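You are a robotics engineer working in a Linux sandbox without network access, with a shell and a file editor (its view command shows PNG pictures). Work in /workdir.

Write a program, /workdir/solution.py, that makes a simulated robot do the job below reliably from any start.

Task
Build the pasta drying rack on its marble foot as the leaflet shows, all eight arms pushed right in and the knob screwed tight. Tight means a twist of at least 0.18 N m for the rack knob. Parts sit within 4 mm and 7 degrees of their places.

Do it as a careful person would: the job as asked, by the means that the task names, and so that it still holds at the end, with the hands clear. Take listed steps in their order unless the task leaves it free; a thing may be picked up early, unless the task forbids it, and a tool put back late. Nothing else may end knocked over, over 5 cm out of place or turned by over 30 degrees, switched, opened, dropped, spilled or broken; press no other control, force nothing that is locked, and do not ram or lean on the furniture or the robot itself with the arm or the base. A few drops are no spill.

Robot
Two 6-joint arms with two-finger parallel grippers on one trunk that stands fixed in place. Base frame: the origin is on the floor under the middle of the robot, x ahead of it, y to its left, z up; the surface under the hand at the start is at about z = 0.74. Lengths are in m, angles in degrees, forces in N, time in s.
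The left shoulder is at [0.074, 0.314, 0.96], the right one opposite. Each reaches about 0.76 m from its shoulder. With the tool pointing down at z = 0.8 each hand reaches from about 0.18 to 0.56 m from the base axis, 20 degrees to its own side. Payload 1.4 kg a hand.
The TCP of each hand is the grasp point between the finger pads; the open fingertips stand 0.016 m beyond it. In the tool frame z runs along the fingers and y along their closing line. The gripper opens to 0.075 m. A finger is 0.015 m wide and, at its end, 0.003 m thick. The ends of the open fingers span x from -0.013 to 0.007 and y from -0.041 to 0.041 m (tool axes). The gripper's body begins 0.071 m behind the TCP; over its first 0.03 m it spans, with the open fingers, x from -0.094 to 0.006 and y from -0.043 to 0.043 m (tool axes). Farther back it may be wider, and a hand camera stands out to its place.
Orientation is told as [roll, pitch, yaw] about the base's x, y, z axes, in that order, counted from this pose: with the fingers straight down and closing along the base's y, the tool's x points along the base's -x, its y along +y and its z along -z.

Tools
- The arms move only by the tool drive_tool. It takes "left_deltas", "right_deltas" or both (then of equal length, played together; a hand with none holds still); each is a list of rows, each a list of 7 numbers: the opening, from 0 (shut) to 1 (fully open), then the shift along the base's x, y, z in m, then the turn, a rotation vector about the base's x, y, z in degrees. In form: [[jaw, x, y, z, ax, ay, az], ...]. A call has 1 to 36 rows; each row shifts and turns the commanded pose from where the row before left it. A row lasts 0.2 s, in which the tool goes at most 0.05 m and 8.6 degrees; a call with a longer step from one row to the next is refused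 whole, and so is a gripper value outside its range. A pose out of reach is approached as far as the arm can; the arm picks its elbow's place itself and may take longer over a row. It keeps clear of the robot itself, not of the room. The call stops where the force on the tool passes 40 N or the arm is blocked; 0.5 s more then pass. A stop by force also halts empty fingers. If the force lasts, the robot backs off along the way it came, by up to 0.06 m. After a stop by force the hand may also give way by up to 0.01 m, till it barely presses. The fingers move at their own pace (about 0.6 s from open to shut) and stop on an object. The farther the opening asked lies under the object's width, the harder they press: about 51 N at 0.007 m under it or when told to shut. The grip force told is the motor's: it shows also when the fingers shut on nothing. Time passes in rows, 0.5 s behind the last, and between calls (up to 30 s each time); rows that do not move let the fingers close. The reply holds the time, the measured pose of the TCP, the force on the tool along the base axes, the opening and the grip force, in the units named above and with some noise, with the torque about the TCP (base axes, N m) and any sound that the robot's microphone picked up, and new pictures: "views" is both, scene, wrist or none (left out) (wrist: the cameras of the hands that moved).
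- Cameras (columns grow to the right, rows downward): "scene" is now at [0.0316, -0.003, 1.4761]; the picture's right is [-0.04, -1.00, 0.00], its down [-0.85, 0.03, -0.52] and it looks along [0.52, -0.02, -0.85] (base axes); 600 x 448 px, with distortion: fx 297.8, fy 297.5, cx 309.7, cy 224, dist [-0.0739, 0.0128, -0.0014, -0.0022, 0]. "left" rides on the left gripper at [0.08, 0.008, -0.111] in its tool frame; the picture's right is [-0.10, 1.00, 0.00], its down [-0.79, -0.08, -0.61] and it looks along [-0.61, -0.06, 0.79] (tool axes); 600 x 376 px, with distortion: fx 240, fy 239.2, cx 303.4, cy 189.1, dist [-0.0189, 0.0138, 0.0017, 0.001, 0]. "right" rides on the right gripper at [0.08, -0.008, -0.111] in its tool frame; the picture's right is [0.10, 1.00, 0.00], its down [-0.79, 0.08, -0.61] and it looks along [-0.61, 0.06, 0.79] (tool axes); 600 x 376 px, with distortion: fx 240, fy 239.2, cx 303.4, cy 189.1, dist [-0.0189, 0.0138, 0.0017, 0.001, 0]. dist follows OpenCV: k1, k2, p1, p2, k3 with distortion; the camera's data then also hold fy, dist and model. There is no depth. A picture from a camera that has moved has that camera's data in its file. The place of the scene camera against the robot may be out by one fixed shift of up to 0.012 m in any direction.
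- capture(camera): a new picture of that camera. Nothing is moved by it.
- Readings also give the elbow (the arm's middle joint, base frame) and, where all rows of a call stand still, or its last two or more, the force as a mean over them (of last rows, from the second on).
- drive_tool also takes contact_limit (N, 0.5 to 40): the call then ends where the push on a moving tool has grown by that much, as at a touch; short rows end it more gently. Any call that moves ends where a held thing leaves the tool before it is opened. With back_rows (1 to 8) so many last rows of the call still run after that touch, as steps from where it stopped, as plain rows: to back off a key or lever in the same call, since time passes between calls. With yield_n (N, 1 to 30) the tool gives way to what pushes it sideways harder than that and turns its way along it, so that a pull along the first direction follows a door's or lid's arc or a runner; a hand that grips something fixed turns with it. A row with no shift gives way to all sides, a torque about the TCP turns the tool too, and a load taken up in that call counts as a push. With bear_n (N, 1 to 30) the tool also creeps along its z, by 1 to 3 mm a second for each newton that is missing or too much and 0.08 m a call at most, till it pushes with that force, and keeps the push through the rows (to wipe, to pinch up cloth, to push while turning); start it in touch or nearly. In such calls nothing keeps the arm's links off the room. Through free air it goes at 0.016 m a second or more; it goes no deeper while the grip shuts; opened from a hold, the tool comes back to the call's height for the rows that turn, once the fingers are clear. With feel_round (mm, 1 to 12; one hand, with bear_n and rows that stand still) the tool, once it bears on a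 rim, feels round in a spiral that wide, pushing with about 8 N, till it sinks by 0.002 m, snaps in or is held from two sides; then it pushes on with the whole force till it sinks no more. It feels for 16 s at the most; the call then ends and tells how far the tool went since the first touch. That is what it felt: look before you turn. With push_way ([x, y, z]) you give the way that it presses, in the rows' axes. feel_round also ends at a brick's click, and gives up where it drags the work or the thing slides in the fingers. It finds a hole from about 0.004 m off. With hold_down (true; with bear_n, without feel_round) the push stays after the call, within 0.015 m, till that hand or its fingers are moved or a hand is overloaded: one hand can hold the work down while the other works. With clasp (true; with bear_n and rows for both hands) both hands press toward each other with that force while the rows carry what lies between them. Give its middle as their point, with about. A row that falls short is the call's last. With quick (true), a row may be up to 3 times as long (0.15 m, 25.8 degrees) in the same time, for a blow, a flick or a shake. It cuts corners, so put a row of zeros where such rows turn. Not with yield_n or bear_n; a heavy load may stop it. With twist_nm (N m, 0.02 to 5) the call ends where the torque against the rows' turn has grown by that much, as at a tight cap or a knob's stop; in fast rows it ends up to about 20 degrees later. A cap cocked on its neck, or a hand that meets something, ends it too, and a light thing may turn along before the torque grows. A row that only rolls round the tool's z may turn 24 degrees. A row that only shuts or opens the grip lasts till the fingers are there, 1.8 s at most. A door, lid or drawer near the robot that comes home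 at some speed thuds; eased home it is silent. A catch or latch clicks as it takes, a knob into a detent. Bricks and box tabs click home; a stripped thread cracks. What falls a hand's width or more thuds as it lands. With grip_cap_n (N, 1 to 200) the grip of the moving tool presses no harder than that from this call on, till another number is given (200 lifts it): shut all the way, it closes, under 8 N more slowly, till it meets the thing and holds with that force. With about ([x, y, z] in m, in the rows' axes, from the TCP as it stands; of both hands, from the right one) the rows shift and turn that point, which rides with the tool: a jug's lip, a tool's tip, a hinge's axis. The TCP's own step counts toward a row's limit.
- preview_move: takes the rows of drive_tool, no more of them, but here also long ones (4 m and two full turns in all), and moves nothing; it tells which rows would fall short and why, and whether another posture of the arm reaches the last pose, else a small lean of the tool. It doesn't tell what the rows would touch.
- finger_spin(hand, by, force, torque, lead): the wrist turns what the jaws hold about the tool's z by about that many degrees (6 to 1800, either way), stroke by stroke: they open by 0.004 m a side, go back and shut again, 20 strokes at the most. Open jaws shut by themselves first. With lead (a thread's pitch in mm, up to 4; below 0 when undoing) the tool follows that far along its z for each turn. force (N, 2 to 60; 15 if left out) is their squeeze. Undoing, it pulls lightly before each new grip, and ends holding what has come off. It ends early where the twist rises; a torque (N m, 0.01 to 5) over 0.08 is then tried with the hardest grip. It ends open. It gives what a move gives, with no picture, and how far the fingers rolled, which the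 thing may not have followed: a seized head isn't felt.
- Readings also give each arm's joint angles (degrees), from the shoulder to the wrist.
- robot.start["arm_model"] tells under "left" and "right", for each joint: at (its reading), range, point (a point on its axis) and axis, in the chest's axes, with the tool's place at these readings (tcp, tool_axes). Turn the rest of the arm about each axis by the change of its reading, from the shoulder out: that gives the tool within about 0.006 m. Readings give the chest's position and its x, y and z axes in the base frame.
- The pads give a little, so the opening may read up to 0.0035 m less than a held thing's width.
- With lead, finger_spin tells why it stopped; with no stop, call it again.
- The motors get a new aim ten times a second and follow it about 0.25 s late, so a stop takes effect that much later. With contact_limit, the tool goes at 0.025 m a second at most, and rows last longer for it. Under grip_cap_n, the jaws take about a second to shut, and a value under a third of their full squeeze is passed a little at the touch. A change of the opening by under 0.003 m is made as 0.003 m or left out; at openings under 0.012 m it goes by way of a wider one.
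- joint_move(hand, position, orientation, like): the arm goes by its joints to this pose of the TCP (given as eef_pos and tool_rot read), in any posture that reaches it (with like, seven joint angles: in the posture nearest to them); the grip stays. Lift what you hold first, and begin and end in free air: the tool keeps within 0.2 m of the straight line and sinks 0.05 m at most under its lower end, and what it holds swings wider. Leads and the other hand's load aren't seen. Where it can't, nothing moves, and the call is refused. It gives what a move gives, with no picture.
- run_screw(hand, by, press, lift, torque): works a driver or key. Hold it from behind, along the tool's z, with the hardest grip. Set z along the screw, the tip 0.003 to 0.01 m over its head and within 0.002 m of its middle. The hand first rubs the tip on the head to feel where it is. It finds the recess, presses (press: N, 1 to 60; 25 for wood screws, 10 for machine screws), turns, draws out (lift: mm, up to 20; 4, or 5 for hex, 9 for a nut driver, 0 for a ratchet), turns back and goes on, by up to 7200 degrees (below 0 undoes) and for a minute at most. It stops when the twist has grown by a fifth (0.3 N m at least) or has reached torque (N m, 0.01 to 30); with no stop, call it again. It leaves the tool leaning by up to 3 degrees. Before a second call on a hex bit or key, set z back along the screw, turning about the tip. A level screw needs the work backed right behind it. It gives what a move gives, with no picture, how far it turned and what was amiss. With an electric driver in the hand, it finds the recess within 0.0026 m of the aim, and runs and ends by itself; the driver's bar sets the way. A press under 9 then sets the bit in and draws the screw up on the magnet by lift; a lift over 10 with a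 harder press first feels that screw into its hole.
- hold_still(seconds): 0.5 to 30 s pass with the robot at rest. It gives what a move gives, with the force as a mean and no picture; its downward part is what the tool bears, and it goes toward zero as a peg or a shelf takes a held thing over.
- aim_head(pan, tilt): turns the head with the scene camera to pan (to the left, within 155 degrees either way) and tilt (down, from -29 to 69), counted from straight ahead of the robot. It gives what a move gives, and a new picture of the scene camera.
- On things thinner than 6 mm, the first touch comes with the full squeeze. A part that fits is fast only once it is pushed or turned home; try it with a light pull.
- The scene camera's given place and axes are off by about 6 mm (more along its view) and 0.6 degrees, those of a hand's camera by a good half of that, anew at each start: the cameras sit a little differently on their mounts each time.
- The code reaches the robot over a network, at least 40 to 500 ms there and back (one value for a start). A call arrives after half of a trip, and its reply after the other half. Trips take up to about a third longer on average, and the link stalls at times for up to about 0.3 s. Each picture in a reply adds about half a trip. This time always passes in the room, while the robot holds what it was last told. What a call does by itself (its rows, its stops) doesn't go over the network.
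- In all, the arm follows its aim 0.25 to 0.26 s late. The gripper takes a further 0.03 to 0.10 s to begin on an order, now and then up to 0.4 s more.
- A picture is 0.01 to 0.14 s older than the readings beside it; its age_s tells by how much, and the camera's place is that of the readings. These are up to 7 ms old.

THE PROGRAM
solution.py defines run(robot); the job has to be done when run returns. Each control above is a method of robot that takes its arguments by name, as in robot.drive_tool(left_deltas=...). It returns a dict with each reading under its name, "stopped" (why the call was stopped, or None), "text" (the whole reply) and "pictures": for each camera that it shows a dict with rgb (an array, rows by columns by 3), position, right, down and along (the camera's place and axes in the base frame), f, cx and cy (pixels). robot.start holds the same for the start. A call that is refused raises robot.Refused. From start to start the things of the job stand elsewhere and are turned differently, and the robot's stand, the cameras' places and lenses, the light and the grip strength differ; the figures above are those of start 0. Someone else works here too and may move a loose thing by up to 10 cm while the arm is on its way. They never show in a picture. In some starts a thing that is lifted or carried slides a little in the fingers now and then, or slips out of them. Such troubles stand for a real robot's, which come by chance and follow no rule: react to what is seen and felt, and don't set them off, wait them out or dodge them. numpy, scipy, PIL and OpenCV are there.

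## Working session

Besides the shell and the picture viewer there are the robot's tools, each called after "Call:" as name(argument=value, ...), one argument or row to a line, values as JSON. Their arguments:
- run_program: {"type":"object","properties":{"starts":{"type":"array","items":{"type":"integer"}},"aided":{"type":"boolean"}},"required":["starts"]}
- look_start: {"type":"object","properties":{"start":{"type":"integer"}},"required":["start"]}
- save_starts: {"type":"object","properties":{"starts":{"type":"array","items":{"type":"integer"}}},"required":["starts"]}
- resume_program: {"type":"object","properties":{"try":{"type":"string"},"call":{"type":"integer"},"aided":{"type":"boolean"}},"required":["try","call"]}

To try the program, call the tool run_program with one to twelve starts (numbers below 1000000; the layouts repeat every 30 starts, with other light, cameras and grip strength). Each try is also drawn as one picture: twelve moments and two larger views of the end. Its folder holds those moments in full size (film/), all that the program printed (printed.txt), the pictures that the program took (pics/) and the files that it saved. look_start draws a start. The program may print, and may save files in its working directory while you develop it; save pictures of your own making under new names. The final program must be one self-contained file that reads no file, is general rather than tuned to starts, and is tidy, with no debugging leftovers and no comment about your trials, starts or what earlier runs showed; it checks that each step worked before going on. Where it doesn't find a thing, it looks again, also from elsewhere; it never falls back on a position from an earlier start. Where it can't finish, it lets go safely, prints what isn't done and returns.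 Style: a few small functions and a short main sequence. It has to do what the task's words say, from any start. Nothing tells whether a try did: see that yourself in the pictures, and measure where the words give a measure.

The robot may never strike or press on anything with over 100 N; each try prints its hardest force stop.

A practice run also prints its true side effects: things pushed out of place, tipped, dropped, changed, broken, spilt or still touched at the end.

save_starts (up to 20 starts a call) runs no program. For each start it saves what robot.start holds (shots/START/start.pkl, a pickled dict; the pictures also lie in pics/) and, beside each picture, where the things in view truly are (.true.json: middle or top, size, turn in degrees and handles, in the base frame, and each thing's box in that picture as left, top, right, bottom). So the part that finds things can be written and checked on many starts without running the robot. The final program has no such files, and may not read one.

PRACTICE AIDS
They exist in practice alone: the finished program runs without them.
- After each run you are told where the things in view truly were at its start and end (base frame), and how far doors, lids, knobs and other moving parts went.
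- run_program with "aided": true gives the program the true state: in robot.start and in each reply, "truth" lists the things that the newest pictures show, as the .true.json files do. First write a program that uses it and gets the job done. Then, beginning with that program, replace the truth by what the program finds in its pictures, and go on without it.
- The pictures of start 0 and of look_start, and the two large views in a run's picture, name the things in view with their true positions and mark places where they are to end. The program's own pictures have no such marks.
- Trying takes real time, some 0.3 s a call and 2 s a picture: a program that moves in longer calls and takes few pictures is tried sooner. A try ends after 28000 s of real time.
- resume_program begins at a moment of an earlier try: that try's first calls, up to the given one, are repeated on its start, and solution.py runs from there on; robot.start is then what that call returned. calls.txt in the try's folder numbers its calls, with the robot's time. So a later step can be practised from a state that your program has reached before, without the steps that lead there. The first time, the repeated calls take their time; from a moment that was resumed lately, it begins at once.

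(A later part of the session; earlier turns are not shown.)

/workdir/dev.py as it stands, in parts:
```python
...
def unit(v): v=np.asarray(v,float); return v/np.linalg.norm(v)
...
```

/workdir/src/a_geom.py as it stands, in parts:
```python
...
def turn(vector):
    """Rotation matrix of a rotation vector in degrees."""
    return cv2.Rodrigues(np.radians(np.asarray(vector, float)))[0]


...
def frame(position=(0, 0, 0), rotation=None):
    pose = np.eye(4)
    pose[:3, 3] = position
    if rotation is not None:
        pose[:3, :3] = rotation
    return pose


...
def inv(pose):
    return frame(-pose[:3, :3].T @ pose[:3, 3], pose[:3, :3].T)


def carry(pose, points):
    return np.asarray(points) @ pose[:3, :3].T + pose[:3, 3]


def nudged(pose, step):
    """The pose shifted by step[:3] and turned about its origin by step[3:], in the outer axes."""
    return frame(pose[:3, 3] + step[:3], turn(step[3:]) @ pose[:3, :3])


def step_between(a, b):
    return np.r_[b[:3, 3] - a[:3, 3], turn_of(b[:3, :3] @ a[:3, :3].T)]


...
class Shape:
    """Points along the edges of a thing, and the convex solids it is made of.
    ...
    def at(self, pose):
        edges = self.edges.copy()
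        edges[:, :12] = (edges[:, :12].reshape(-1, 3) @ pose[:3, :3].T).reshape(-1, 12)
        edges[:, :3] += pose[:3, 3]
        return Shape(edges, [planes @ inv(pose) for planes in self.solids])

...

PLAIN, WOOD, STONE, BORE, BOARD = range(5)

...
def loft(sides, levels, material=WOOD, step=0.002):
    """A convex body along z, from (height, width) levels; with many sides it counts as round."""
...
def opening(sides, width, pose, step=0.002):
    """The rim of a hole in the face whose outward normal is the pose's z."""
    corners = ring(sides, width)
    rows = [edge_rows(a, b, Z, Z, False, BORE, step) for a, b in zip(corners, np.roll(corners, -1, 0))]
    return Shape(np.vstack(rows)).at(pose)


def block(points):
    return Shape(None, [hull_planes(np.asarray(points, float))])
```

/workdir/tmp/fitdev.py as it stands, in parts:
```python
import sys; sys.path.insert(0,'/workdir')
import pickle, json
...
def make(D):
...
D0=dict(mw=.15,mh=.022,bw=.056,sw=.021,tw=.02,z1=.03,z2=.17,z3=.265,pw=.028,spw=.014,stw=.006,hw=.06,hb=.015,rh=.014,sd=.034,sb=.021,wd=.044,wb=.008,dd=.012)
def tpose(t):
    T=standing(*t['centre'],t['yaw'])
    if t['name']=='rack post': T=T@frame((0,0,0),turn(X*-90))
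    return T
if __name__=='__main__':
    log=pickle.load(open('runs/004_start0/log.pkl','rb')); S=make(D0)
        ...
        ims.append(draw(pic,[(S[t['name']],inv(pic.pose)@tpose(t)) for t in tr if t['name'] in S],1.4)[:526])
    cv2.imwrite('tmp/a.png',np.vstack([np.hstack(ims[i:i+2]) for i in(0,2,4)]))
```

```bash
cd /workdir; cat > src/b_vision.py <<'E'
# ---------------------------------------------------------------- pictures


def blur(image, sigma):
    return cv2.GaussianBlur(image, (0, 0), sigma)


def ramp(values, low, high):
    return np.clip((values - low) / (high - low), 0, 1)


def sample(image, pixels, how=cv2.INTER_LINEAR):
    grid = pixels.reshape(len(pixels), -1, 2).astype(np.float32)
    found = cv2.remap(image, grid, None, how, borderMode=cv2.BORDER_REPLICATE)
    return found.reshape(pixels.shape[:-1] + image.shape[2:])


class Picture:
    """A camera's picture, with maps of its materials. The green table gives the white balance."""

    def __init__(self, data, grey=None):
        axes = np.array([data["right"], data["down"], data["along"]]).T
        self.pose = frame(data["position"], Rotation.from_matrix(axes).as_matrix())
        self.focal = np.array([data["f"], data.get("fy", data["f"])], float)
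        self.centre = np.array([data["cx"], data["cy"]], float) - 0.5
        self.dist = np.array(data.get("dist", np.zeros(5)), float)
        self.rgb = np.asarray(data["rgb"]).astype(np.float32)
        self.size = np.array(self.rgb.shape[1::-1])
        self.light = self.rgb.mean(2)
        logs = np.log(blur(self.rgb, 0.7) + 12)
        tint = logs[..., :2] - logs[..., 1:]
        self.grey = self.white_balance(tint, grey)
        self.red, self.yellow = np.moveaxis(tint - self.grey, 2, 0)
        self.wood = ramp(self.red + self.yellow, 0.12, 0.27) * ramp(self.red, -0.01, 0.04)
        self.table = ramp(self.red - 0.3 * self.yellow, -0.045, -0.105) * ramp(self.light, 15, 35)
        plain = (1 - self.wood) * (1 - self.table)
        self.materials = {WOOD: self.wood, STONE: (1 - self.table) * ramp(self.light, 25, 55),
                          BOARD: 1 - self.table, DARK: plain * ramp(self.light, 95, 45)}
        self.detail = np.dstack([0.17 * np.sqrt(self.light + 6), self.red, 0.7 * self.yellow])
        self.slopes = {}

    def white_balance(self, tint, known):
        lit = tint[::3, ::3][self.light[::3, ::3] > 70]
        limit = np.percentile(lit[:, 0], 20) if known is None else known[0] - 0.08
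        table = lit[lit[:, 0] < limit]
        if known is not None and len(table) < 2500:
            return known
        return (np.median(table, 0) + [0.13, -0.05]).astype(np.float32)

    def pixels(self, points):
        """Where points given in the camera's frame appear."""
        flat = np.clip(points[..., :2] / np.maximum(points[..., 2:], 1e-3), -1.8, 1.8)
        x, y = flat[..., 0], flat[..., 1]
        k1, k2, p1, p2, k3 = self.dist
        r2 = x * x + y * y
        radial = 1 + r2 * (k1 + r2 * (k2 + r2 * k3))
        bent = np.stack([x * radial + 2 * p1 * x * y + p2 * (r2 + 2 * x * x),
                         y * radial + 2 * p2 * x * y + p1 * (r2 + 2 * y * y)], -1)
        return bent * self.focal + self.centre

    def rays(self, pixels):
        """Directions, in the camera's frame, in which pixels look."""
        pixels = np.atleast_2d(np.asarray(pixels, float))
        rays = np.c_[(pixels - self.centre) / self.focal, np.ones(len(pixels))]
        for _ in range(12):
            rays[:, :2] += (pixels - self.pixels(rays)) / self.focal
        return rays

    def inside(self, pixels, margin=3):
        return np.all((pixels > margin) & (pixels < self.size - 1 - margin), -1)

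    def slope(self, material, scale):
        """Gradient of a material's map, and the strength of edges by direction, at a scale in pixels."""
        if (material, scale) not in self.slopes:
            image = blur(self.materials.get(material, 0 * self.wood), scale) * 2.5 * scale
            gy, gx = np.gradient(image)
            if scale not in self.slopes:
                dy, dx = np.gradient(blur(self.detail, 0.8), axis=(0, 1))
                tensor = np.dstack([(dx * dx).sum(2), (dx * dy).sum(2), (dy * dy).sum(2)])
                tensor /= tensor[..., :1] + tensor[..., 2:] + 0.04 ** 2
                self.slopes[scale] = blur(tensor, scale) * (0.6 + 0.4 * scale)
            self.slopes[material, scale] = np.dstack([gx, gy])
        return self.slopes[material, scale], self.slopes[scale]


# ---------------------------------------------------------------- fitting shapes to pictures


def hidden(points, solids):
    """Which points (camera's frame) lie behind one of the convex solids."""
    behind = np.zeros(len(points), bool)
    for planes in solids:
        near = planes[:, 3] + 0.0004
        far = points @ planes[:, :3].T + near
        cross = far / np.where(far == near, 1e-9, far - near)
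        enter = np.where((far > 0) & (near <= 0), cross, 0).max(1, initial=0)
        leave = np.where((far <= 0) & (near > 0), cross, 1).min(1, initial=1)
        behind |= (enter < leave) & ~((far > 0) & (near > 0)).any(1)
    return behind


class Outline:
    """The edge points of a shape that a picture should show, and how the unknowns move them."""

    def __init__(self, picture, shape, pose, shifted, solids, spacing):
        edges = shape.at(pose).edges
        points = edges[:, :3]
        facing = [(edges[:, k:k + 3] * points).sum(1) < 0 for k in (6, 9)]
        border = facing[0] ^ facing[1]
        pixels = picture.pixels(points)
        seen = np.where(edges[:, 12] > 0, border, facing[0] | facing[1]) & (points[:, 2] > 0.02)
        index = np.flatnonzero(seen & picture.inside(pixels))
        along = picture.pixels(points[index] + 1e-4 * edges[index, 3:6]) - pixels[index]
        cells = np.c_[pixels[index] // spacing, np.arctan2(along[:, 1], along[:, 0]) % np.pi // 0.8, border[index]]
        kept = np.unique(cells, axis=0, return_index=True)[1]
        kept = kept[~hidden(points[index[kept]], solids)]
        index, along = index[kept], along[kept]
        self.picture, self.pixels, self.border = picture, pixels[index], border[index]
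        self.material, self.points = edges[index, 13].astype(int), shape.edges[index, :3]
        outward = picture.pixels(points[index] + 1e-4 * (edges[index, 6:9] + edges[index, 9:12])) - self.pixels
        self.normals = unit(along)[:, ::-1] * [1, -1]
        self.normals *= np.where((outward * self.normals).sum(1) < 0, -1, 1)[:, None]
        moved = np.array([picture.pixels(carry(other, self.points)) for other in shifted])
        self.motion = np.moveaxis(moved.reshape(len(shifted), -1, 2) - self.pixels, 0, 2) / PROBE
        self.rates = np.einsum("ij,ijk->ik", self.normals, self.motion)

    def match(self, steps, scale):
        """How well the outline, moved by each of the steps, lies on the picture's edges."""
        score = np.zeros(len(steps))
        for material in np.unique(self.material):
            own = self.material == material
            nx, ny = self.normals[own].T
            pixels = self.pixels[own] + np.moveaxis(self.motion[own] @ steps.T, 2, 0)
            slope, tensor = (sample(image, pixels) for image in self.picture.slope(material, scale))
            contrast = -(slope[..., 0] * nx + slope[..., 1] * ny) * self.border[own]
            edge = tensor[..., 0] * (nx * nx - 0.3) + 2 * tensor[..., 1] * nx * ny + tensor[..., 2] * (ny * ny - 0.3)
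            score += (contrast + 0.6 * edge).sum(1)
        return score

    def offsets(self, reach):
        """For each point: how far off the most fitting edge lies, and how sure that is."""
        picture, run = self.picture, np.arange(-reach - 2, reach + 2.1, 0.5)
        line = self.pixels[:, None] + run[:, None] * self.normals[:, None]
        side = (self.normals[:, ::-1] * [1, -1])[:, None]
        profile = sum(sample(picture.detail, line + k * side, cv2.INTER_CUBIC) for k in (-1, 0, 1)) / 3
        strength = np.linalg.norm(profile[:, 5:-3] - profile[:, 3:-5], axis=2)
        merit = strength / (strength + 0.1) * np.exp(-0.7 * (run[4:-4] / reach) ** 2)
        for material in np.intersect1d(self.material, list(picture.materials)):
            own = (self.material == material) & self.border
            if own.any():
                share = sample(picture.materials[material], line[own])
                merit[own] *= (0.25 + 0.75 * share[:, :-8]) * (1 - 0.35 * share[:, 8:])
        peak = (strength[:, 1:-1] >= strength[:, :-2]) & (strength[:, 1:-1] > strength[:, 2:])
        best = (merit[:, 1:-1] * peak).argmax(1)
        rows = np.arange(len(best))
        a, b, c = (strength[rows, best + k] for k in range(3))
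        offset = run[5:-5][best] + 0.25 * np.clip((a - c) / np.minimum(a - 2 * b + c, -1e-6), -1, 1)
        return offset, ramp(b, 0.015, 0.09) * peak[rows, best]


PROBE = 0.01


def outlines(scene, x, spread, spacing):
    items = scene(x * spread)
    probes = [scene((x + PROBE * e) * spread) for e in np.eye(len(x))]
    solids = {}
    for picture, shape, pose in items:
        back = inv(pose)
        solids.setdefault(picture, []).extend(planes @ back for planes in shape.solids)
    found = {k: Outline(picture, shape, pose, [probe[k][2] for probe in probes], solids[picture], spacing)
             for k, (picture, shape, pose) in enumerate(items) if len(shape.edges)}
    return {k: outline for k, outline in found.items() if len(outline.pixels)}


def search(scene, x, spread, prior):
    """Coarse alignment: narrow a cloud of guesses down to where the outlines lie on edges."""
    random, root = np.random.default_rng(0), np.eye(len(x))
    for _ in range(14):
        parts = outlines(scene, x, spread, 4).values()
        if not parts:
            break
        play = np.sqrt(np.mean(np.concatenate([((part.rates @ root) ** 2).sum(1) for part in parts])))
        if play < 0.8:
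            break
        scale = min((1, 1.5, 2.5, 4, 6, 9), key=lambda s: abs(s - 0.4 * play))
        steps = random.standard_normal((700, len(x))) @ root.T
        count = sum(len(part.pixels) for part in parts)
        score = sum(part.match(steps, scale) for part in parts) / count - 0.004 * (prior * (x + steps) ** 2).sum(1)
        best = steps[np.argsort(-score)[:45]]
        x = x + best.mean(0)
        root = np.linalg.cholesky(np.cov(best.T).reshape(root.shape) + 0.08 * root @ root.T + 1e-9 * np.eye(len(x)))
    return x


class Fit:
    """Unknowns x (zero expected, give or take spread) that lay scene(x) onto the pictures.

    scene(x) lists (picture, shape, the shape's pose in that camera's frame)."""

    def __init__(self, scene, spread, start=None, coarse=True):
        spread = np.asarray(spread, float)
        x = np.zeros(len(spread)) if start is None else start / spread
        if coarse:
            x = search(scene, x, spread, 1.0)
        for reach in (4, 3, 2, 2):
            parts = outlines(scene, x, spread, 2.5)
            self.share, self.count, self.information = {}, {}, np.zeros((len(x), len(x)))
            if not parts:
                break
            x = self.settle(parts, x, reach)
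        self.x = x * spread
        self.covariance = np.linalg.inv(self.information + np.eye(len(x))) * np.outer(spread, spread)
        self.error = np.sqrt(np.diag(self.covariance))
        self.information /= np.outer(spread, spread)
        total = sum(self.count.values())
        self.quality = sum(self.share[k] * self.count[k] for k in self.share) / max(total, 20)

    def settle(self, parts, x, reach):
        rates = np.vstack([part.rates for part in parts.values()])
        offset, sure = np.hstack([part.offsets(reach) for part in parts.values()])
        step = np.zeros(len(x))
        for _ in range(6):
            miss = offset - rates @ step
            weight = sure / (1 + (miss / (0.25 * reach)) ** 2) ** 2 / 0.8 ** 2
            self.information = (rates.T * weight) @ rates
            step = np.linalg.solve(self.information + np.eye(len(x)), rates.T @ (weight * offset) - x)
        good = sure * (np.abs(offset - rates @ step) < 0.8)
        ends = np.cumsum([len(part.pixels) for part in parts.values()])
        for k, own in zip(parts, np.split(good, ends[:-1])):
            self.share[k], self.count[k] = own.mean(), len(own)
        return x + step
E
sed -i 's/^PLAIN, WOOD, STONE, BORE, BOARD = range(5)/WOOD, STONE, BORE, BOARD, DARK = range(5)/' src/a_geom.py
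cat > tmp/base.py <<'E'
import sys; sys.path.insert(0,'/workdir')
import pickle, json, time, glob
for f in sorted(glob.glob('/workdir/src/[a-c]_*.py')): exec(compile(open(f).read(),f,'exec'))
from dev import pose as rpose, q6, Kin
np.set_printoptions(precision=2,suppress=True,linewidth=200)
def draw(items,sc=2,crop=False,flip=False,gamma=0.75):
    out={}
    for pic,_,_ in items:
        if pic not in out: out[pic]=[cv2.resize((255*(pic.rgb[:,:,::-1]/255)**gamma).astype(np.uint8),None,fx=sc,fy=sc,interpolation=cv2.INTER_CUBIC),[]]
    for k,o in outlines(lambda x:items,np.zeros(1),np.ones(1),2.5).items():
        off,sure=o.offsets(2); out[o.picture][1].append(o.pixels)
        for p,d,s in zip(o.pixels,off,sure):
            cv2.circle(out[o.picture][0],tuple(np.round(((p+0.5)*sc-0.5)*16).astype(int)),14,(255,0,0) if abs(d)<0.8 and s>0.3 else (0,0,255),-1,cv2.LINE_AA,4)
    res=[]
    for im,px in out.values():
        if crop and px:
            px=np.vstack(px); lo=np.maximum(px.min(0)-15,0)*sc; hi=(px.max(0)+15)*sc
            im=im[int(lo[1]):int(hi[1]),int(lo[0]):int(hi[0])]
        res.append(np.ascontiguousarray(im[::-1,::-1]) if flip else im)
    return res
def tile(ims,cols,w,h,out='tmp/a.png',labels=None):
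    T=[]
    for k,im in enumerate(ims):
        s=min(w/im.shape[1],h/im.shape[0]); im=cv2.resize(im,None,fx=s,fy=s,interpolation=cv2.INTER_AREA if s<1 else cv2.INTER_CUBIC)[:h,:w]
        c=np.zeros((h,w,3),np.uint8); c[:im.shape[0],:im.shape[1]]=im
        if labels: cv2.putText(c,str(labels[k]),(4,16),0,0.5,(0,255,255),1)
        T.append(c)
    while len(T)%cols: T.append(T[0]*0)
    cv2.imwrite(out,np.vstack([np.hstack(T[i:i+cols]) for i in range(0,len(T),cols)]))
E
cat > tmp/shapes0.py <<'E'
exec(open('/workdir/tmp/base.py').read())
src=open('/workdir/tmp/fitdev.py').read(); exec(src[src.index('SIDE='):src.index('if __name__')])
def finger_block(gap,m=0.002):
    S=Shape()
    for s in(1,-1):
        pts=[(x,s*(gap/2+y),z) for x,z,t in((0.007+m,0.016+m,0.003),(0.0,0.016+m,0.003),(0.007+m,-0.04,0.027),(-0.09,-0.04,0.027),(0.007+m,-0.025,0.027)) for y in(-m,t+m)]
        S=S+block(pts)
    return S+block([(x,y,z) for x in(-0.094,0.008) for y in(-0.066,0.066) for z in(-0.036,-0.09)])
E
cat > tmp/t1.py <<'E'
exec(open('/workdir/tmp/shapes0.py').read())
S=make(D0)
log=pickle.load(open('runs/005_start0/log.pkl','rb'))
tr=json.load(open('shots/0/pics/000_scene.true.json'))['things']
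tr=[t for t in tr if t['name'] in S and t['name']!='rack knob']
for t in tr:
    if 'foot' in t['name']: t['centre']=[0.589,0.021,0.766]
grey={h:Picture(log[0][2]['pictures'][h]).grey for h in('left','right')}
ims=[];res={}
for i in range(31,74):
    for h,d in log[i][2]['pictures'].items():
        t0=time.time()
        pic=Picture(d,grey[h]); tool=frame(*rpose(log[i][2],h)); mount=inv(tool)@pic.pose; F=finger_block(0.075)
        def scene(x):
            c=inv(nudged(tool,x)@mount)
            return [(pic,F,inv(mount))]+[(pic,S[t['name']],c@tpose(t)) for t in tr]
        f=Fit(scene,[.006]*3+[2.5]*3)
        res[i]=(h,f.x)
        print(i,h,f.x[:3]*1000,f.x[3:],'q %.2f'%f.quality,f.error[:3]*1000,f.error[3:],'%.1fs'%(time.time()-t0))
        if i%4==0: ims+=draw(scene(f.x),1.5,flip=True)
pickle.dump(res,open('tmp/res5.pkl','wb'))
tile(ims[:9],3,600,376)
E
python3 tmp/t1.py
```

```text
31 right [-0.02 -2.65 -1.13] [-1.6  -0.11  1.76] q 0.78 [0.3  0.15 0.3 ] [0.05 0.09 0.04] 0.4s
32 right [ 0.04 -4.02 -1.99] [-1.69  0.55  2.26] q 0.81 [0.21 0.22 0.15] [0.03 0.06 0.03] 0.4s
33 right [ 0.56 -5.26 -2.63] [-1.87  0.36  1.85] q 0.67 [0.26 0.19 0.32] [0.11 0.12 0.04] 0.3s
34 right [ 0.04 -5.75 -1.75] [-3.31  1.29  2.01] q 0.74 [0.18 0.32 0.23] [0.02 0.08 0.05] 0.3s
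35 right [ 0.64 -3.38 -1.77] [-1.07 -0.64  1.72] q 0.81 [0.53 0.33 0.57] [0.11 0.21 0.06] 0.3s
36 right [-1.41 -2.69 -1.97] [-2.35  0.3   2.04] q 0.75 [0.42 0.26 0.52] [0.12 0.12 0.06] 0.3s
37 right [-0.09 -4.74 -1.43] [-2.03  1.9   1.99] q 0.69 [0.21 0.18 0.21] [0.03 0.14 0.04] 0.3s
38 right [ 0.19 -3.56 -1.26] [-2.25  1.78  2.1 ] q 0.74 [0.22 0.22 0.21] [0.03 0.09 0.03] 0.4s
39 right [-0.62 -2.22 -1.26] [-2.44  1.61  2.08] q 0.79 [0.22 0.25 0.26] [0.03 0.08 0.03] 0.4s
40 right [ 0.81 -4.28 -1.4 ] [-2.17  0.83  1.99] q 0.80 [0.3  0.28 0.17] [0.04 0.08 0.03] 0.4s
41 right [-0.2  -3.54 -1.7 ] [-2.39  0.67  2.07] q 0.80 [0.23 0.2  0.16] [0.04 0.08 0.03] 0.4s
42 right [-0.35 -4.28 -2.62] [-2.3   0.76  2.32] q 0.79 [0.27 0.32 0.2 ] [0.03 0.07 0.04] 0.4s
43 right [ 1.71 -1.14 -1.62] [-2.66  0.71  1.74] q 0.68 [0.31 0.37 0.46] [0.17 0.15 0.14] 0.3s
44 right [ 1.22 -3.   -1.83] [-0.72 -1.03  1.36] q 0.70 [0.39 0.48 0.41] [0.09 0.13 0.06] 0.3s
45 right [-0.41 -2.33 -1.56] [-1.35 -0.12  2.12] q 0.76 [0.5  0.31 0.66] [0.13 0.13 0.08] 0.3s
46 right [-0.65 -4.02 -2.39] [-1.83  0.71  2.34] q 0.79 [0.31 0.32 0.2 ] [0.04 0.08 0.04] 0.4s
47 right [ 1.95 -3.59 -0.41] [-2.87  1.3   1.8 ] q 0.80 [0.4  0.29 0.46] [0.13 0.11 0.05] 0.3s
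48 right [-0.51 -2.59 -2.22] [-1.42  0.56  2.27] q 0.81 [0.37 0.29 0.18] [0.04 0.09 0.03] 0.4s
49 right [-1.11 -4.2  -2.21] [-1.92  1.02  2.35] q 0.73 [0.18 0.22 0.17] [0.03 0.09 0.03] 0.4s
50 right [ 0.61 -5.08 -2.59] [-2.82  0.79  1.67] q 0.74 [0.25 0.21 0.2 ] [0.04 0.1  0.04] 0.3s
52 left [-0.82  3.98  0.19] [0.47 1.88 0.56] q 0.70 [0.21 0.19 0.25] [0.04 0.1  0.05] 0.3s
53 left [ 1.07  2.57 -1.93] [0.73 1.11 0.45] q 0.81 [0.35 0.26 0.25] [0.04 0.09 0.03] 0.3s
54 left [ 2.15  2.84 -1.  ] [0.59 1.43 0.88] q 0.77 [0.21 0.14 0.18] [0.03 0.07 0.03] 0.4s
55 left [ 0.95  2.09 -3.07] [0.81 1.68 0.49] q 0.84 [0.63 0.97 0.89] [0.28 0.21 0.17] 0.2s
56 left [ 0.21  2.05 -4.52] [0.64 1.24 0.13] q 0.75 [0.24 0.17 0.2 ] [0.03 0.09 0.04] 0.3s
57 left [ 2.84  3.96 -1.94] [0.87 1.32 0.64] q 0.73 [0.24 0.24 0.21] [0.04 0.1  0.04] 0.3s
58 left [ 1.09  1.38 -3.32] [1.14 1.52 0.48] q 0.85 [0.59 0.94 0.81] [0.26 0.21 0.16] 0.2s
59 left [ 0.64  2.44 -4.81] [0.72 1.2  0.1 ] q 0.78 [0.27 0.24 0.22] [0.03 0.08 0.04] 0.3s
60 left [-0.92  3.14 -1.11] [0.47 1.15 0.95] q 0.69 [0.32 0.16 0.37] [0.06 0.09 0.04] 0.3s
61 left [ 1.7   2.8  -3.26] [0.36 1.44 0.53] q 0.79 [0.27 0.16 0.21] [0.04 0.07 0.04] 0.3s
62 left [ 2.61  2.92 -2.23] [0.87 1.44 0.34] q 0.76 [0.16 0.2  0.18] [0.02 0.1  0.04] 0.3s
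63 left [ 0.63  2.94 -4.65] [0.8  0.8  0.24] q 0.79 [0.29 0.21 0.26] [0.03 0.11 0.03] 0.3s
64 left [ 2.27  4.1  -3.96] [0.75 1.24 0.5 ] q 0.79 [0.21 0.18 0.19] [0.02 0.11 0.04] 0.3s
65 left [ 2.13  3.51 -4.78] [0.79 0.76 0.18] q 0.84 [0.33 0.28 0.26] [0.03 0.09 0.04] 0.3s
66 left [ 4.19  4.4  -1.5 ] [1.02 1.13 0.66] q 0.80 [0.26 0.28 0.26] [0.03 0.09 0.03] 0.4s
67 left [ 1.58  3.29 -3.69] [0.49 1.28 0.53] q 0.80 [0.3  0.22 0.24] [0.04 0.06 0.04] 0.4s
68 left [-0.61  1.2   1.65] [0.02 1.53 0.53] q 0.77 [0.41 0.44 0.57] [0.07 0.1  0.06] 0.3s
69 left [ 0.5   0.76 -2.57] [1.  1.6 0.1] q 0.81 [0.43 0.62 0.66] [0.19 0.17 0.11] 0.2s
70 left [ 1.61  2.32 -3.03] [0.46 1.4  0.5 ] q 0.79 [0.22 0.17 0.2 ] [0.03 0.06 0.03] 0.4s
71 left [ 0.82  1.86 -1.84] [0.92 1.76 0.54] q 0.76 [0.36 0.24 0.51] [0.11 0.12 0.05] 0.3s
72 left [-0.59  3.66 -4.8 ] [0.52 1.33 0.6 ] q 0.68 [0.36 0.16 0.39] [0.07 0.08 0.05] 0.3s
73 left [ 1.75  3.22 -5.04] [0.7  1.23 0.17] q 0.74 [0.25 0.23 0.21] [0.02 0.08 0.04] 0.3s
```

View /workdir/tmp/a.png

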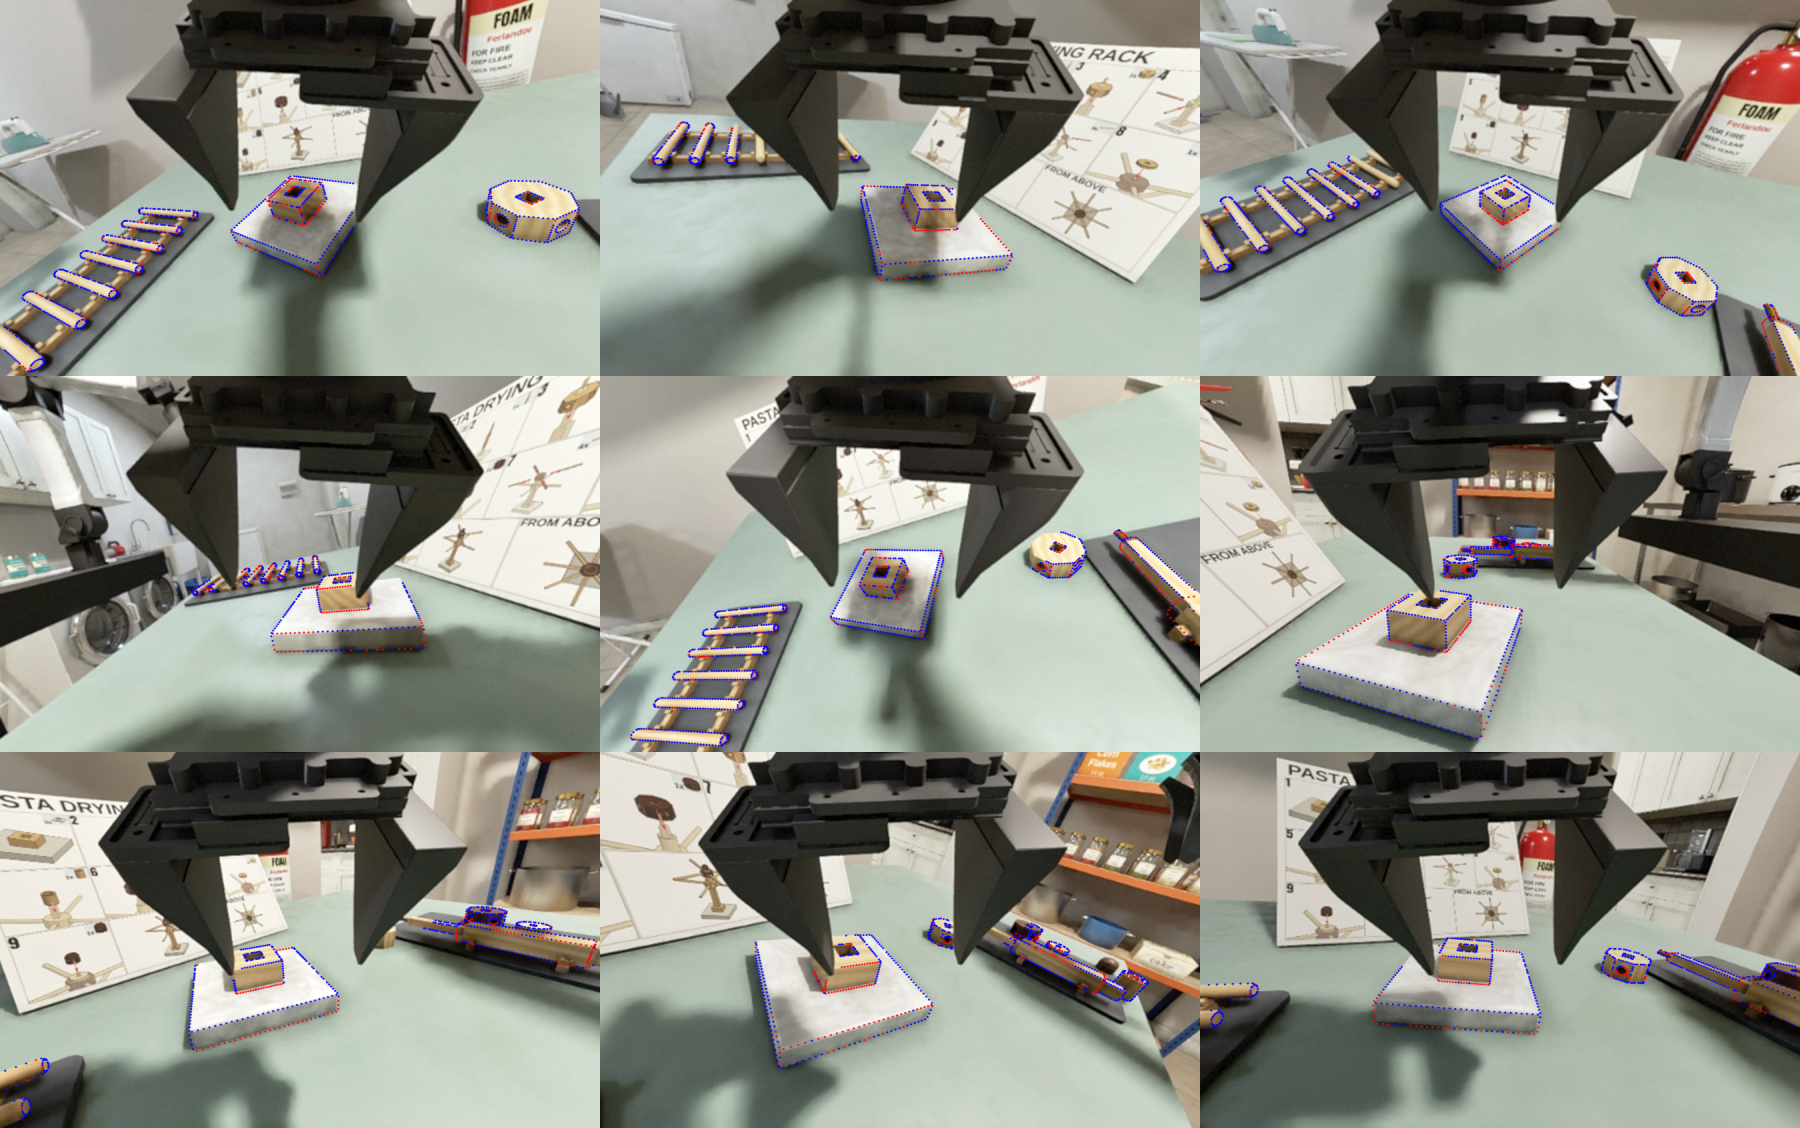

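```bash
cd /workdir; sed -i 's/self.picture, self.pixels, self.border = picture, pixels\[index\], border\[index\]/self.picture, self.pixels, self.border, self.index = picture, pixels[index], border[index], index/' src/b_vision.py
cat > tmp/ba.py <<'E'
exec(open('/workdir/tmp/shapes0.py').read())
D=dict(D0,mh=.025,bh=.052,hh=.03,sh=.04,wh=.008,dl=.16,L=.283,tc=.003,sc=.002,rz=0.)
def make(D):
    g=type('G',(),D); S={}
    S['marble foot']=(loft(4,[(0,g.mw),(g.mh,g.mw)],STONE,0.005)+loft(4,[(g.mh,g.bw),(g.bh,g.bw)],step=0.003)+opening(4,g.sw,frame(Z*g.bh))).at(frame(-Z*0.026))
    S['rack post']=(loft(4,[(0,g.tw-g.tc),(0.003,g.tw),(g.z1,g.tw)],step=.003)+loft(4,[(g.z1,g.pw),(g.z2,g.pw)],step=.004)+loft(4,[(g.z2,g.spw),(g.z3-0.004,g.spw),(g.z3,g.spw-2*g.sc)],step=.003)+loft(16,[(g.z3,g.stw),(g.L,g.stw)])).at(frame(-Z*0.1415))
    for n,a in(('light hub',0),('dark hub',45)):
        s=loft(8,[(-0.015,g.hw),(g.hh-0.015,g.hw)],step=.003)+opening(4,g.hb,frame(Z*(g.hh-0.015)))
        for k in range(4): s=s+opening(16,g.rh,frame(Z*g.rz,turn(Z*(a+90*k)))@frame(X*g.hw/2)@SIDE,.003)
        S[n]=s
    S['wooden spacer']=loft(32,[(-0.02,g.sd),(g.sh-0.02,g.sd)])+opening(24,g.sb,frame(Z*(g.sh-0.02)))
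    S['wooden washer']=loft(32,[(-0.004,g.wd),(g.wh-0.004,g.wd)])+opening(12,g.wb,frame(Z*(g.wh-0.004)))
    S['rack arm']=loft(24,[(-g.dl/2,0.009),(-g.dl/2+.002,g.dd),(g.dl/2-.002,g.dd),(g.dl/2,0.009)],step=.005).at(SIDE)
    return S
tr=json.load(open('shots/0/pics/000_scene.true.json'))['things']
tr=[t for t in tr if t['name'] in make(D)]
tr.append(dict(tr[0],centre=[0.589,0.021,0.766]))
poses=[tpose(t) for t in tr]; P0=[p.copy() for p in poses]
views=[]
for run,idx in(('004',range(7,28)),('005',list(range(31,74)))):
    log=pickle.load(open(f'runs/{run}_start0/log.pkl','rb'))
    grey={h:Picture(log[0][2]['pictures'][h]).grey for h in('left','right')}
    for i in idx:
        for h,d in log[i][2]['pictures'].items():
            if h=='scene': continue
            pic=Picture(d,grey[h]); tool=frame(*rpose(log[i][2],h)); mount=inv(tool)@pic.pose
            objs=list(range(len(tr)-1)) if run=='004' else list(range(1,len(tr)))
            views.append(dict(pic=pic,tool=tool,mount=mount,objs=objs,x=np.zeros(6),h=h,id=(run,i),q=q6(log[i][2],h)))
F=finger_block(0.075); S=make(D)
def sc(v,S):
    def scene(x):
        c=inv(nudged(v['tool'],x)@v['mount'])
        return [(v['pic'],S[tr[k]['name']],c@poses[k]) for k in v['objs']]+[(v['pic'],F,inv(v['mount']))]
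    return scene
for v in views:
    f=Fit(sc(v,S),[.006]*3+[2.5]*3); v['x']=f.x; v['ql']=f.quality; v['pic'].slopes={}
views=[v for v in views if v['ql']>0.45]
keys=[k for k in D if k not in('mw',)]
for it,reach in enumerate((5,5,4,3,3,2,2,2)):
    S=make(D); dS=[make(dict(D,**{k:D[k]+1e-7})) for k in keys]
    nv=6*len(views); no=6*len(tr); N=nv+no+len(keys)+1; H=np.zeros((N,N)); g=np.zeros(N); allr=[]
    for vi,v in enumerate(views):
        pic=v['pic']; scene=sc(v,S); items=scene(v['x']); sp=np.array([.006]*3+[2.5]*3)
        for j,o in outlines(scene,v['x']/sp,sp,2.5).items():
            k=v['objs'][j]; off,sure=o.offsets(reach); T=items[j][2]; C=T@inv(poses[k])
            Jo=np.array([((pic.pixels(carry(C@nudged(poses[k],e*sp*1e-3),o.points))-o.pixels)*o.normals).sum(1)*1e3 for e in np.eye(6)]).T
            n=tr[k]['name']; Jd=np.zeros((len(off),len(keys)+1))
            for a,s in enumerate(dS):
                if s[n].edges.shape==S[n].edges.shape: Jd[:,a]=((pic.pixels(carry(T,s[n].edges[o.index,:3]))-o.pixels)*o.normals).sum(1)/1e-7*0.002
            pp=o.pixels+off[:,None]*o.normals; li=sample(pic.light,pp-2*o.normals); lo=sample(pic.light,pp+2*o.normals)
            Jd[:,-1]=(li-lo)/(li+lo+10)
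            r=off-Jd[:,-1]*D.get('bias',0)
            w=sure/(1+(r/(0.4*reach if it<5 else 0.5))**2)**2; J=np.c_[o.rates,Jo,Jd]; ix=np.r_[6*vi+np.arange(6),nv+6*k+np.arange(6),nv+no+np.arange(len(keys)+1)]
            H[np.ix_(ix,ix)]+=(J.T*w)@J; g[ix]+=J.T@(w*r); allr.append(r[sure>.5])
    pr=np.r_[np.ones(nv)*.1,np.tile(sp/np.array([.0004,.0004,.0004,.1,.1,.4]),len(tr))**2,np.ones(len(keys)+1)*.1]
    cur=np.r_[np.zeros(nv),np.concatenate([step_between(a,b)/sp for a,b in zip(P0,poses)]),np.zeros(len(keys)+1)]
    dx=np.linalg.solve(H+np.diag(pr),g-pr*cur)
    for vi,v in enumerate(views): v['x']=v['x']+dx[6*vi:6*vi+6]*sp
    for k in range(len(tr)): poses[k]=nudged(poses[k],dx[nv+6*k:nv+6*k+6]*sp)
    for a,k in enumerate(keys): D[k]+=dx[nv+no+a]*0.002
    D['bias']=D.get('bias',0)+dx[-1]
    print(it,np.median(np.abs(np.concatenate(allr))).round(3),{k:round(float(v)*1000,1) for k,v in D.items()})
for k,t in enumerate(tr): print(t['name'],step_between(P0[k],poses[k])*[1e3,1e3,1e3,1,1,1])
pickle.dump([{k:v[k] for k in('tool','mount','x','h','id','q','ql')} for v in views],open('tmp/views0.pkl','wb'))
ims=[]
for v in views:
    if v['id'] in[('004',i) for i in(8,9,10,16,18,21)]: ims+=draw(sc(v,S)(v['x']),1.5,flip=True)
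tile(ims,2,900,564)
E
time python3 tmp/ba.py
```

```text
0 0.413 {'mw': 150.0, 'mh': 21.9, 'bw': 55.6, 'sw': 21.0, 'tw': 19.8, 'z1': 29.3, 'z2': 170.3, 'z3': 264.9, 'pw': 27.2, 'spw': 13.7, 'stw': 7.2, 'hw': 60.3, 'hb': 14.8, 'rh': 13.8, 'sd': 33.8, 'sb': 20.6, 'wd': 43.7, 'wb': 8.8, 'dd': 11.7, 'bh': 50.0, 'hh': 30.0, 'sh': 39.6, 'wh': 7.3, 'dl': 159.8, 'L': 282.3, 'tc': 3.5, 'sc': 1.4, 'rz': 0.2, 'bias': 669.9}
1 0.239 {'mw': 150.0, 'mh': 20.6, 'bw': 55.3, 'sw': 21.0, 'tw': 19.8, 'z1': 28.5, 'z2': 169.8, 'z3': 264.5, 'pw': 26.9, 'spw': 13.6, 'stw': 7.6, 'hw': 60.3, 'hb': 14.9, 'rh': 13.5, 'sd': 33.8, 'sb': 20.6, 'wd': 43.5, 'wb': 9.1, 'dd': 11.5, 'bh': 49.2, 'hh': 30.2, 'sh': 39.5, 'wh': 7.1, 'dl': 159.7, 'L': 282.4, 'tc': 3.7, 'sc': 1.4, 'rz': 0.6, 'bias': 873.8}
2 0.217 {'mw': 150.0, 'mh': 20.2, 'bw': 55.3, 'sw': 21.0, 'tw': 19.8, 'z1': 28.3, 'z2': 169.3, 'z3': 264.4, 'pw': 26.8, 'spw': 13.6, 'stw': 7.7, 'hw': 60.2, 'hb': 15.0, 'rh': 13.3, 'sd': 33.8, 'sb': 20.7, 'wd': 43.5, 'wb': 9.1, 'dd': 11.4, 'bh': 48.9, 'hh': 30.2, 'sh': 39.5, 'wh': 7.2, 'dl': 159.7, 'L': 282.4, 'tc': 3.8, 'sc': 1.6, 'rz': 0.8, 'bias': 916.4}
3 0.205 {'mw': 150.0, 'mh': 20.0, 'bw': 55.3, 'sw': 21.0, 'tw': 19.7, 'z1': 28.2, 'z2': 169.0, 'z3': 264.0, 'pw': 26.7, 'spw': 13.6, 'stw': 7.7, 'hw': 60.1, 'hb': 15.0, 'rh': 13.2, 'sd': 33.8, 'sb': 20.7, 'wd': 43.5, 'wb': 9.1, 'dd': 11.4, 'bh': 48.8, 'hh': 30.2, 'sh': 39.5, 'wh': 7.1, 'dl': 159.8, 'L': 282.3, 'tc': 3.8, 'sc': 1.4, 'rz': 0.9, 'bias': 907.9}
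4 0.196 {'mw': 150.0, 'mh': 19.9, 'bw': 55.3, 'sw': 21.0, 'tw': 19.7, 'z1': 28.2, 'z2': 168.8, 'z3': 264.1, 'pw': 26.7, 'spw': 13.6, 'stw': 7.7, 'hw': 60.1, 'hb': 15.0, 'rh': 13.1, 'sd': 33.8, 'sb': 20.6, 'wd': 43.5, 'wb': 9.2, 'dd': 11.4, 'bh': 48.7, 'hh': 30.2, 'sh': 39.5, 'wh': 7.2, 'dl': 159.8, 'L': 282.3, 'tc': 3.7, 'sc': 1.7, 'rz': 1.0, 'bias': 901.5}
5 0.189 {'mw': 150.0, 'mh': 19.8, 'bw': 55.4, 'sw': 21.0, 'tw': 19.7, 'z1': 28.2, 'z2': 168.7, 'z3': 263.9, 'pw': 26.7, 'spw': 13.6, 'stw': 7.7, 'hw': 60.1, 'hb': 14.9, 'rh': 12.9, 'sd': 33.8, 'sb': 20.6, 'wd': 43.6, 'wb': 9.1, 'dd': 11.4, 'bh': 48.8, 'hh': 30.1, 'sh': 39.5, 'wh': 7.1, 'dl': 159.8, 'L': 282.2, 'tc': 3.7, 'sc': 1.6, 'rz': 0.9, 'bias': 861.1}
6 0.177 {'mw': 150.0, 'mh': 19.8, 'bw': 55.4, 'sw': 21.0, 'tw': 19.7, 'z1': 28.2, 'z2': 168.7, 'z3': 263.8, 'pw': 26.7, 'spw': 13.6, 'stw': 7.7, 'hw': 60.1, 'hb': 14.9, 'rh': 12.9, 'sd': 33.8, 'sb': 20.6, 'wd': 43.6, 'wb': 9.1, 'dd': 11.4, 'bh': 48.8, 'hh': 30.1, 'sh': 39.5, 'wh': 7.1, 'dl': 159.8, 'L': 282.1, 'tc': 3.6, 'sc': 1.6, 'rz': 0.9, 'bias': 841.3}
7 0.171 {'mw': 150.0, 'mh': 19.8, 'bw': 55.4, 'sw': 21.0, 'tw': 19.7, 'z1': 28.3, 'z2': 168.7, 'z3': 263.7, 'pw': 26.7, 'spw': 13.6, 'stw': 7.7, 'hw': 60.1, 'hb': 14.9, 'rh': 12.8, 'sd': 33.8, 'sb': 20.6, 'wd': 43.6, 'wb': 9.1, 'dd': 11.5, 'bh': 48.8, 'hh': 30.1, 'sh': 39.5, 'wh': 7.1, 'dl': 159.9, 'L': 282.1, 'tc': 3.7, 'sc': 1.5, 'rz': 0.9, 'bias': 829.2}
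marble foot [ 0.06 -0.08  1.52  0.06  0.02  0.4 ]
rack post [-0.47 -0.2  -0.26 -0.02  0.16 -0.04]
light hub [ 0.23  0.22 -0.97 -0.06  0.04 -0.18]
rack arm [-0.01 -0.15 -0.08 -0.01  0.   -0.12]
rack arm [-0.27 -0.28 -0.12  0.    0.   -0.16]
rack arm [-0.22  0.02 -0.15  0.03 -0.   -0.11]
rack arm [-0.32  0.49 -0.17  0.04 -0.   -0.16]
dark hub [ 0.11 -0.17 -0.44  0.02  0.02  0.09]
rack arm [-0.35  0.22 -0.26  0.05 -0.   -0.19]
rack arm [ 0.5  -0.18 -0.33  0.07 -0.01 -0.09]
rack arm [ 0.36  0.43 -0.43  0.03 -0.   -0.08]
rack arm [ 0.21 -0.03 -0.46  0.04 -0.   -0.02]
wooden spacer [-0.05 -0.05  0.18  0.01  0.02  0.  ]
wooden washer [-0.04 -0.05  0.24 -0.04 -0.   -0.01]
marble foot [ 0.26 -0.18  1.72  0.01 -0.12  0.18]
real	0m52.015s
user	0m50.164s
sys	0m1.647s
```

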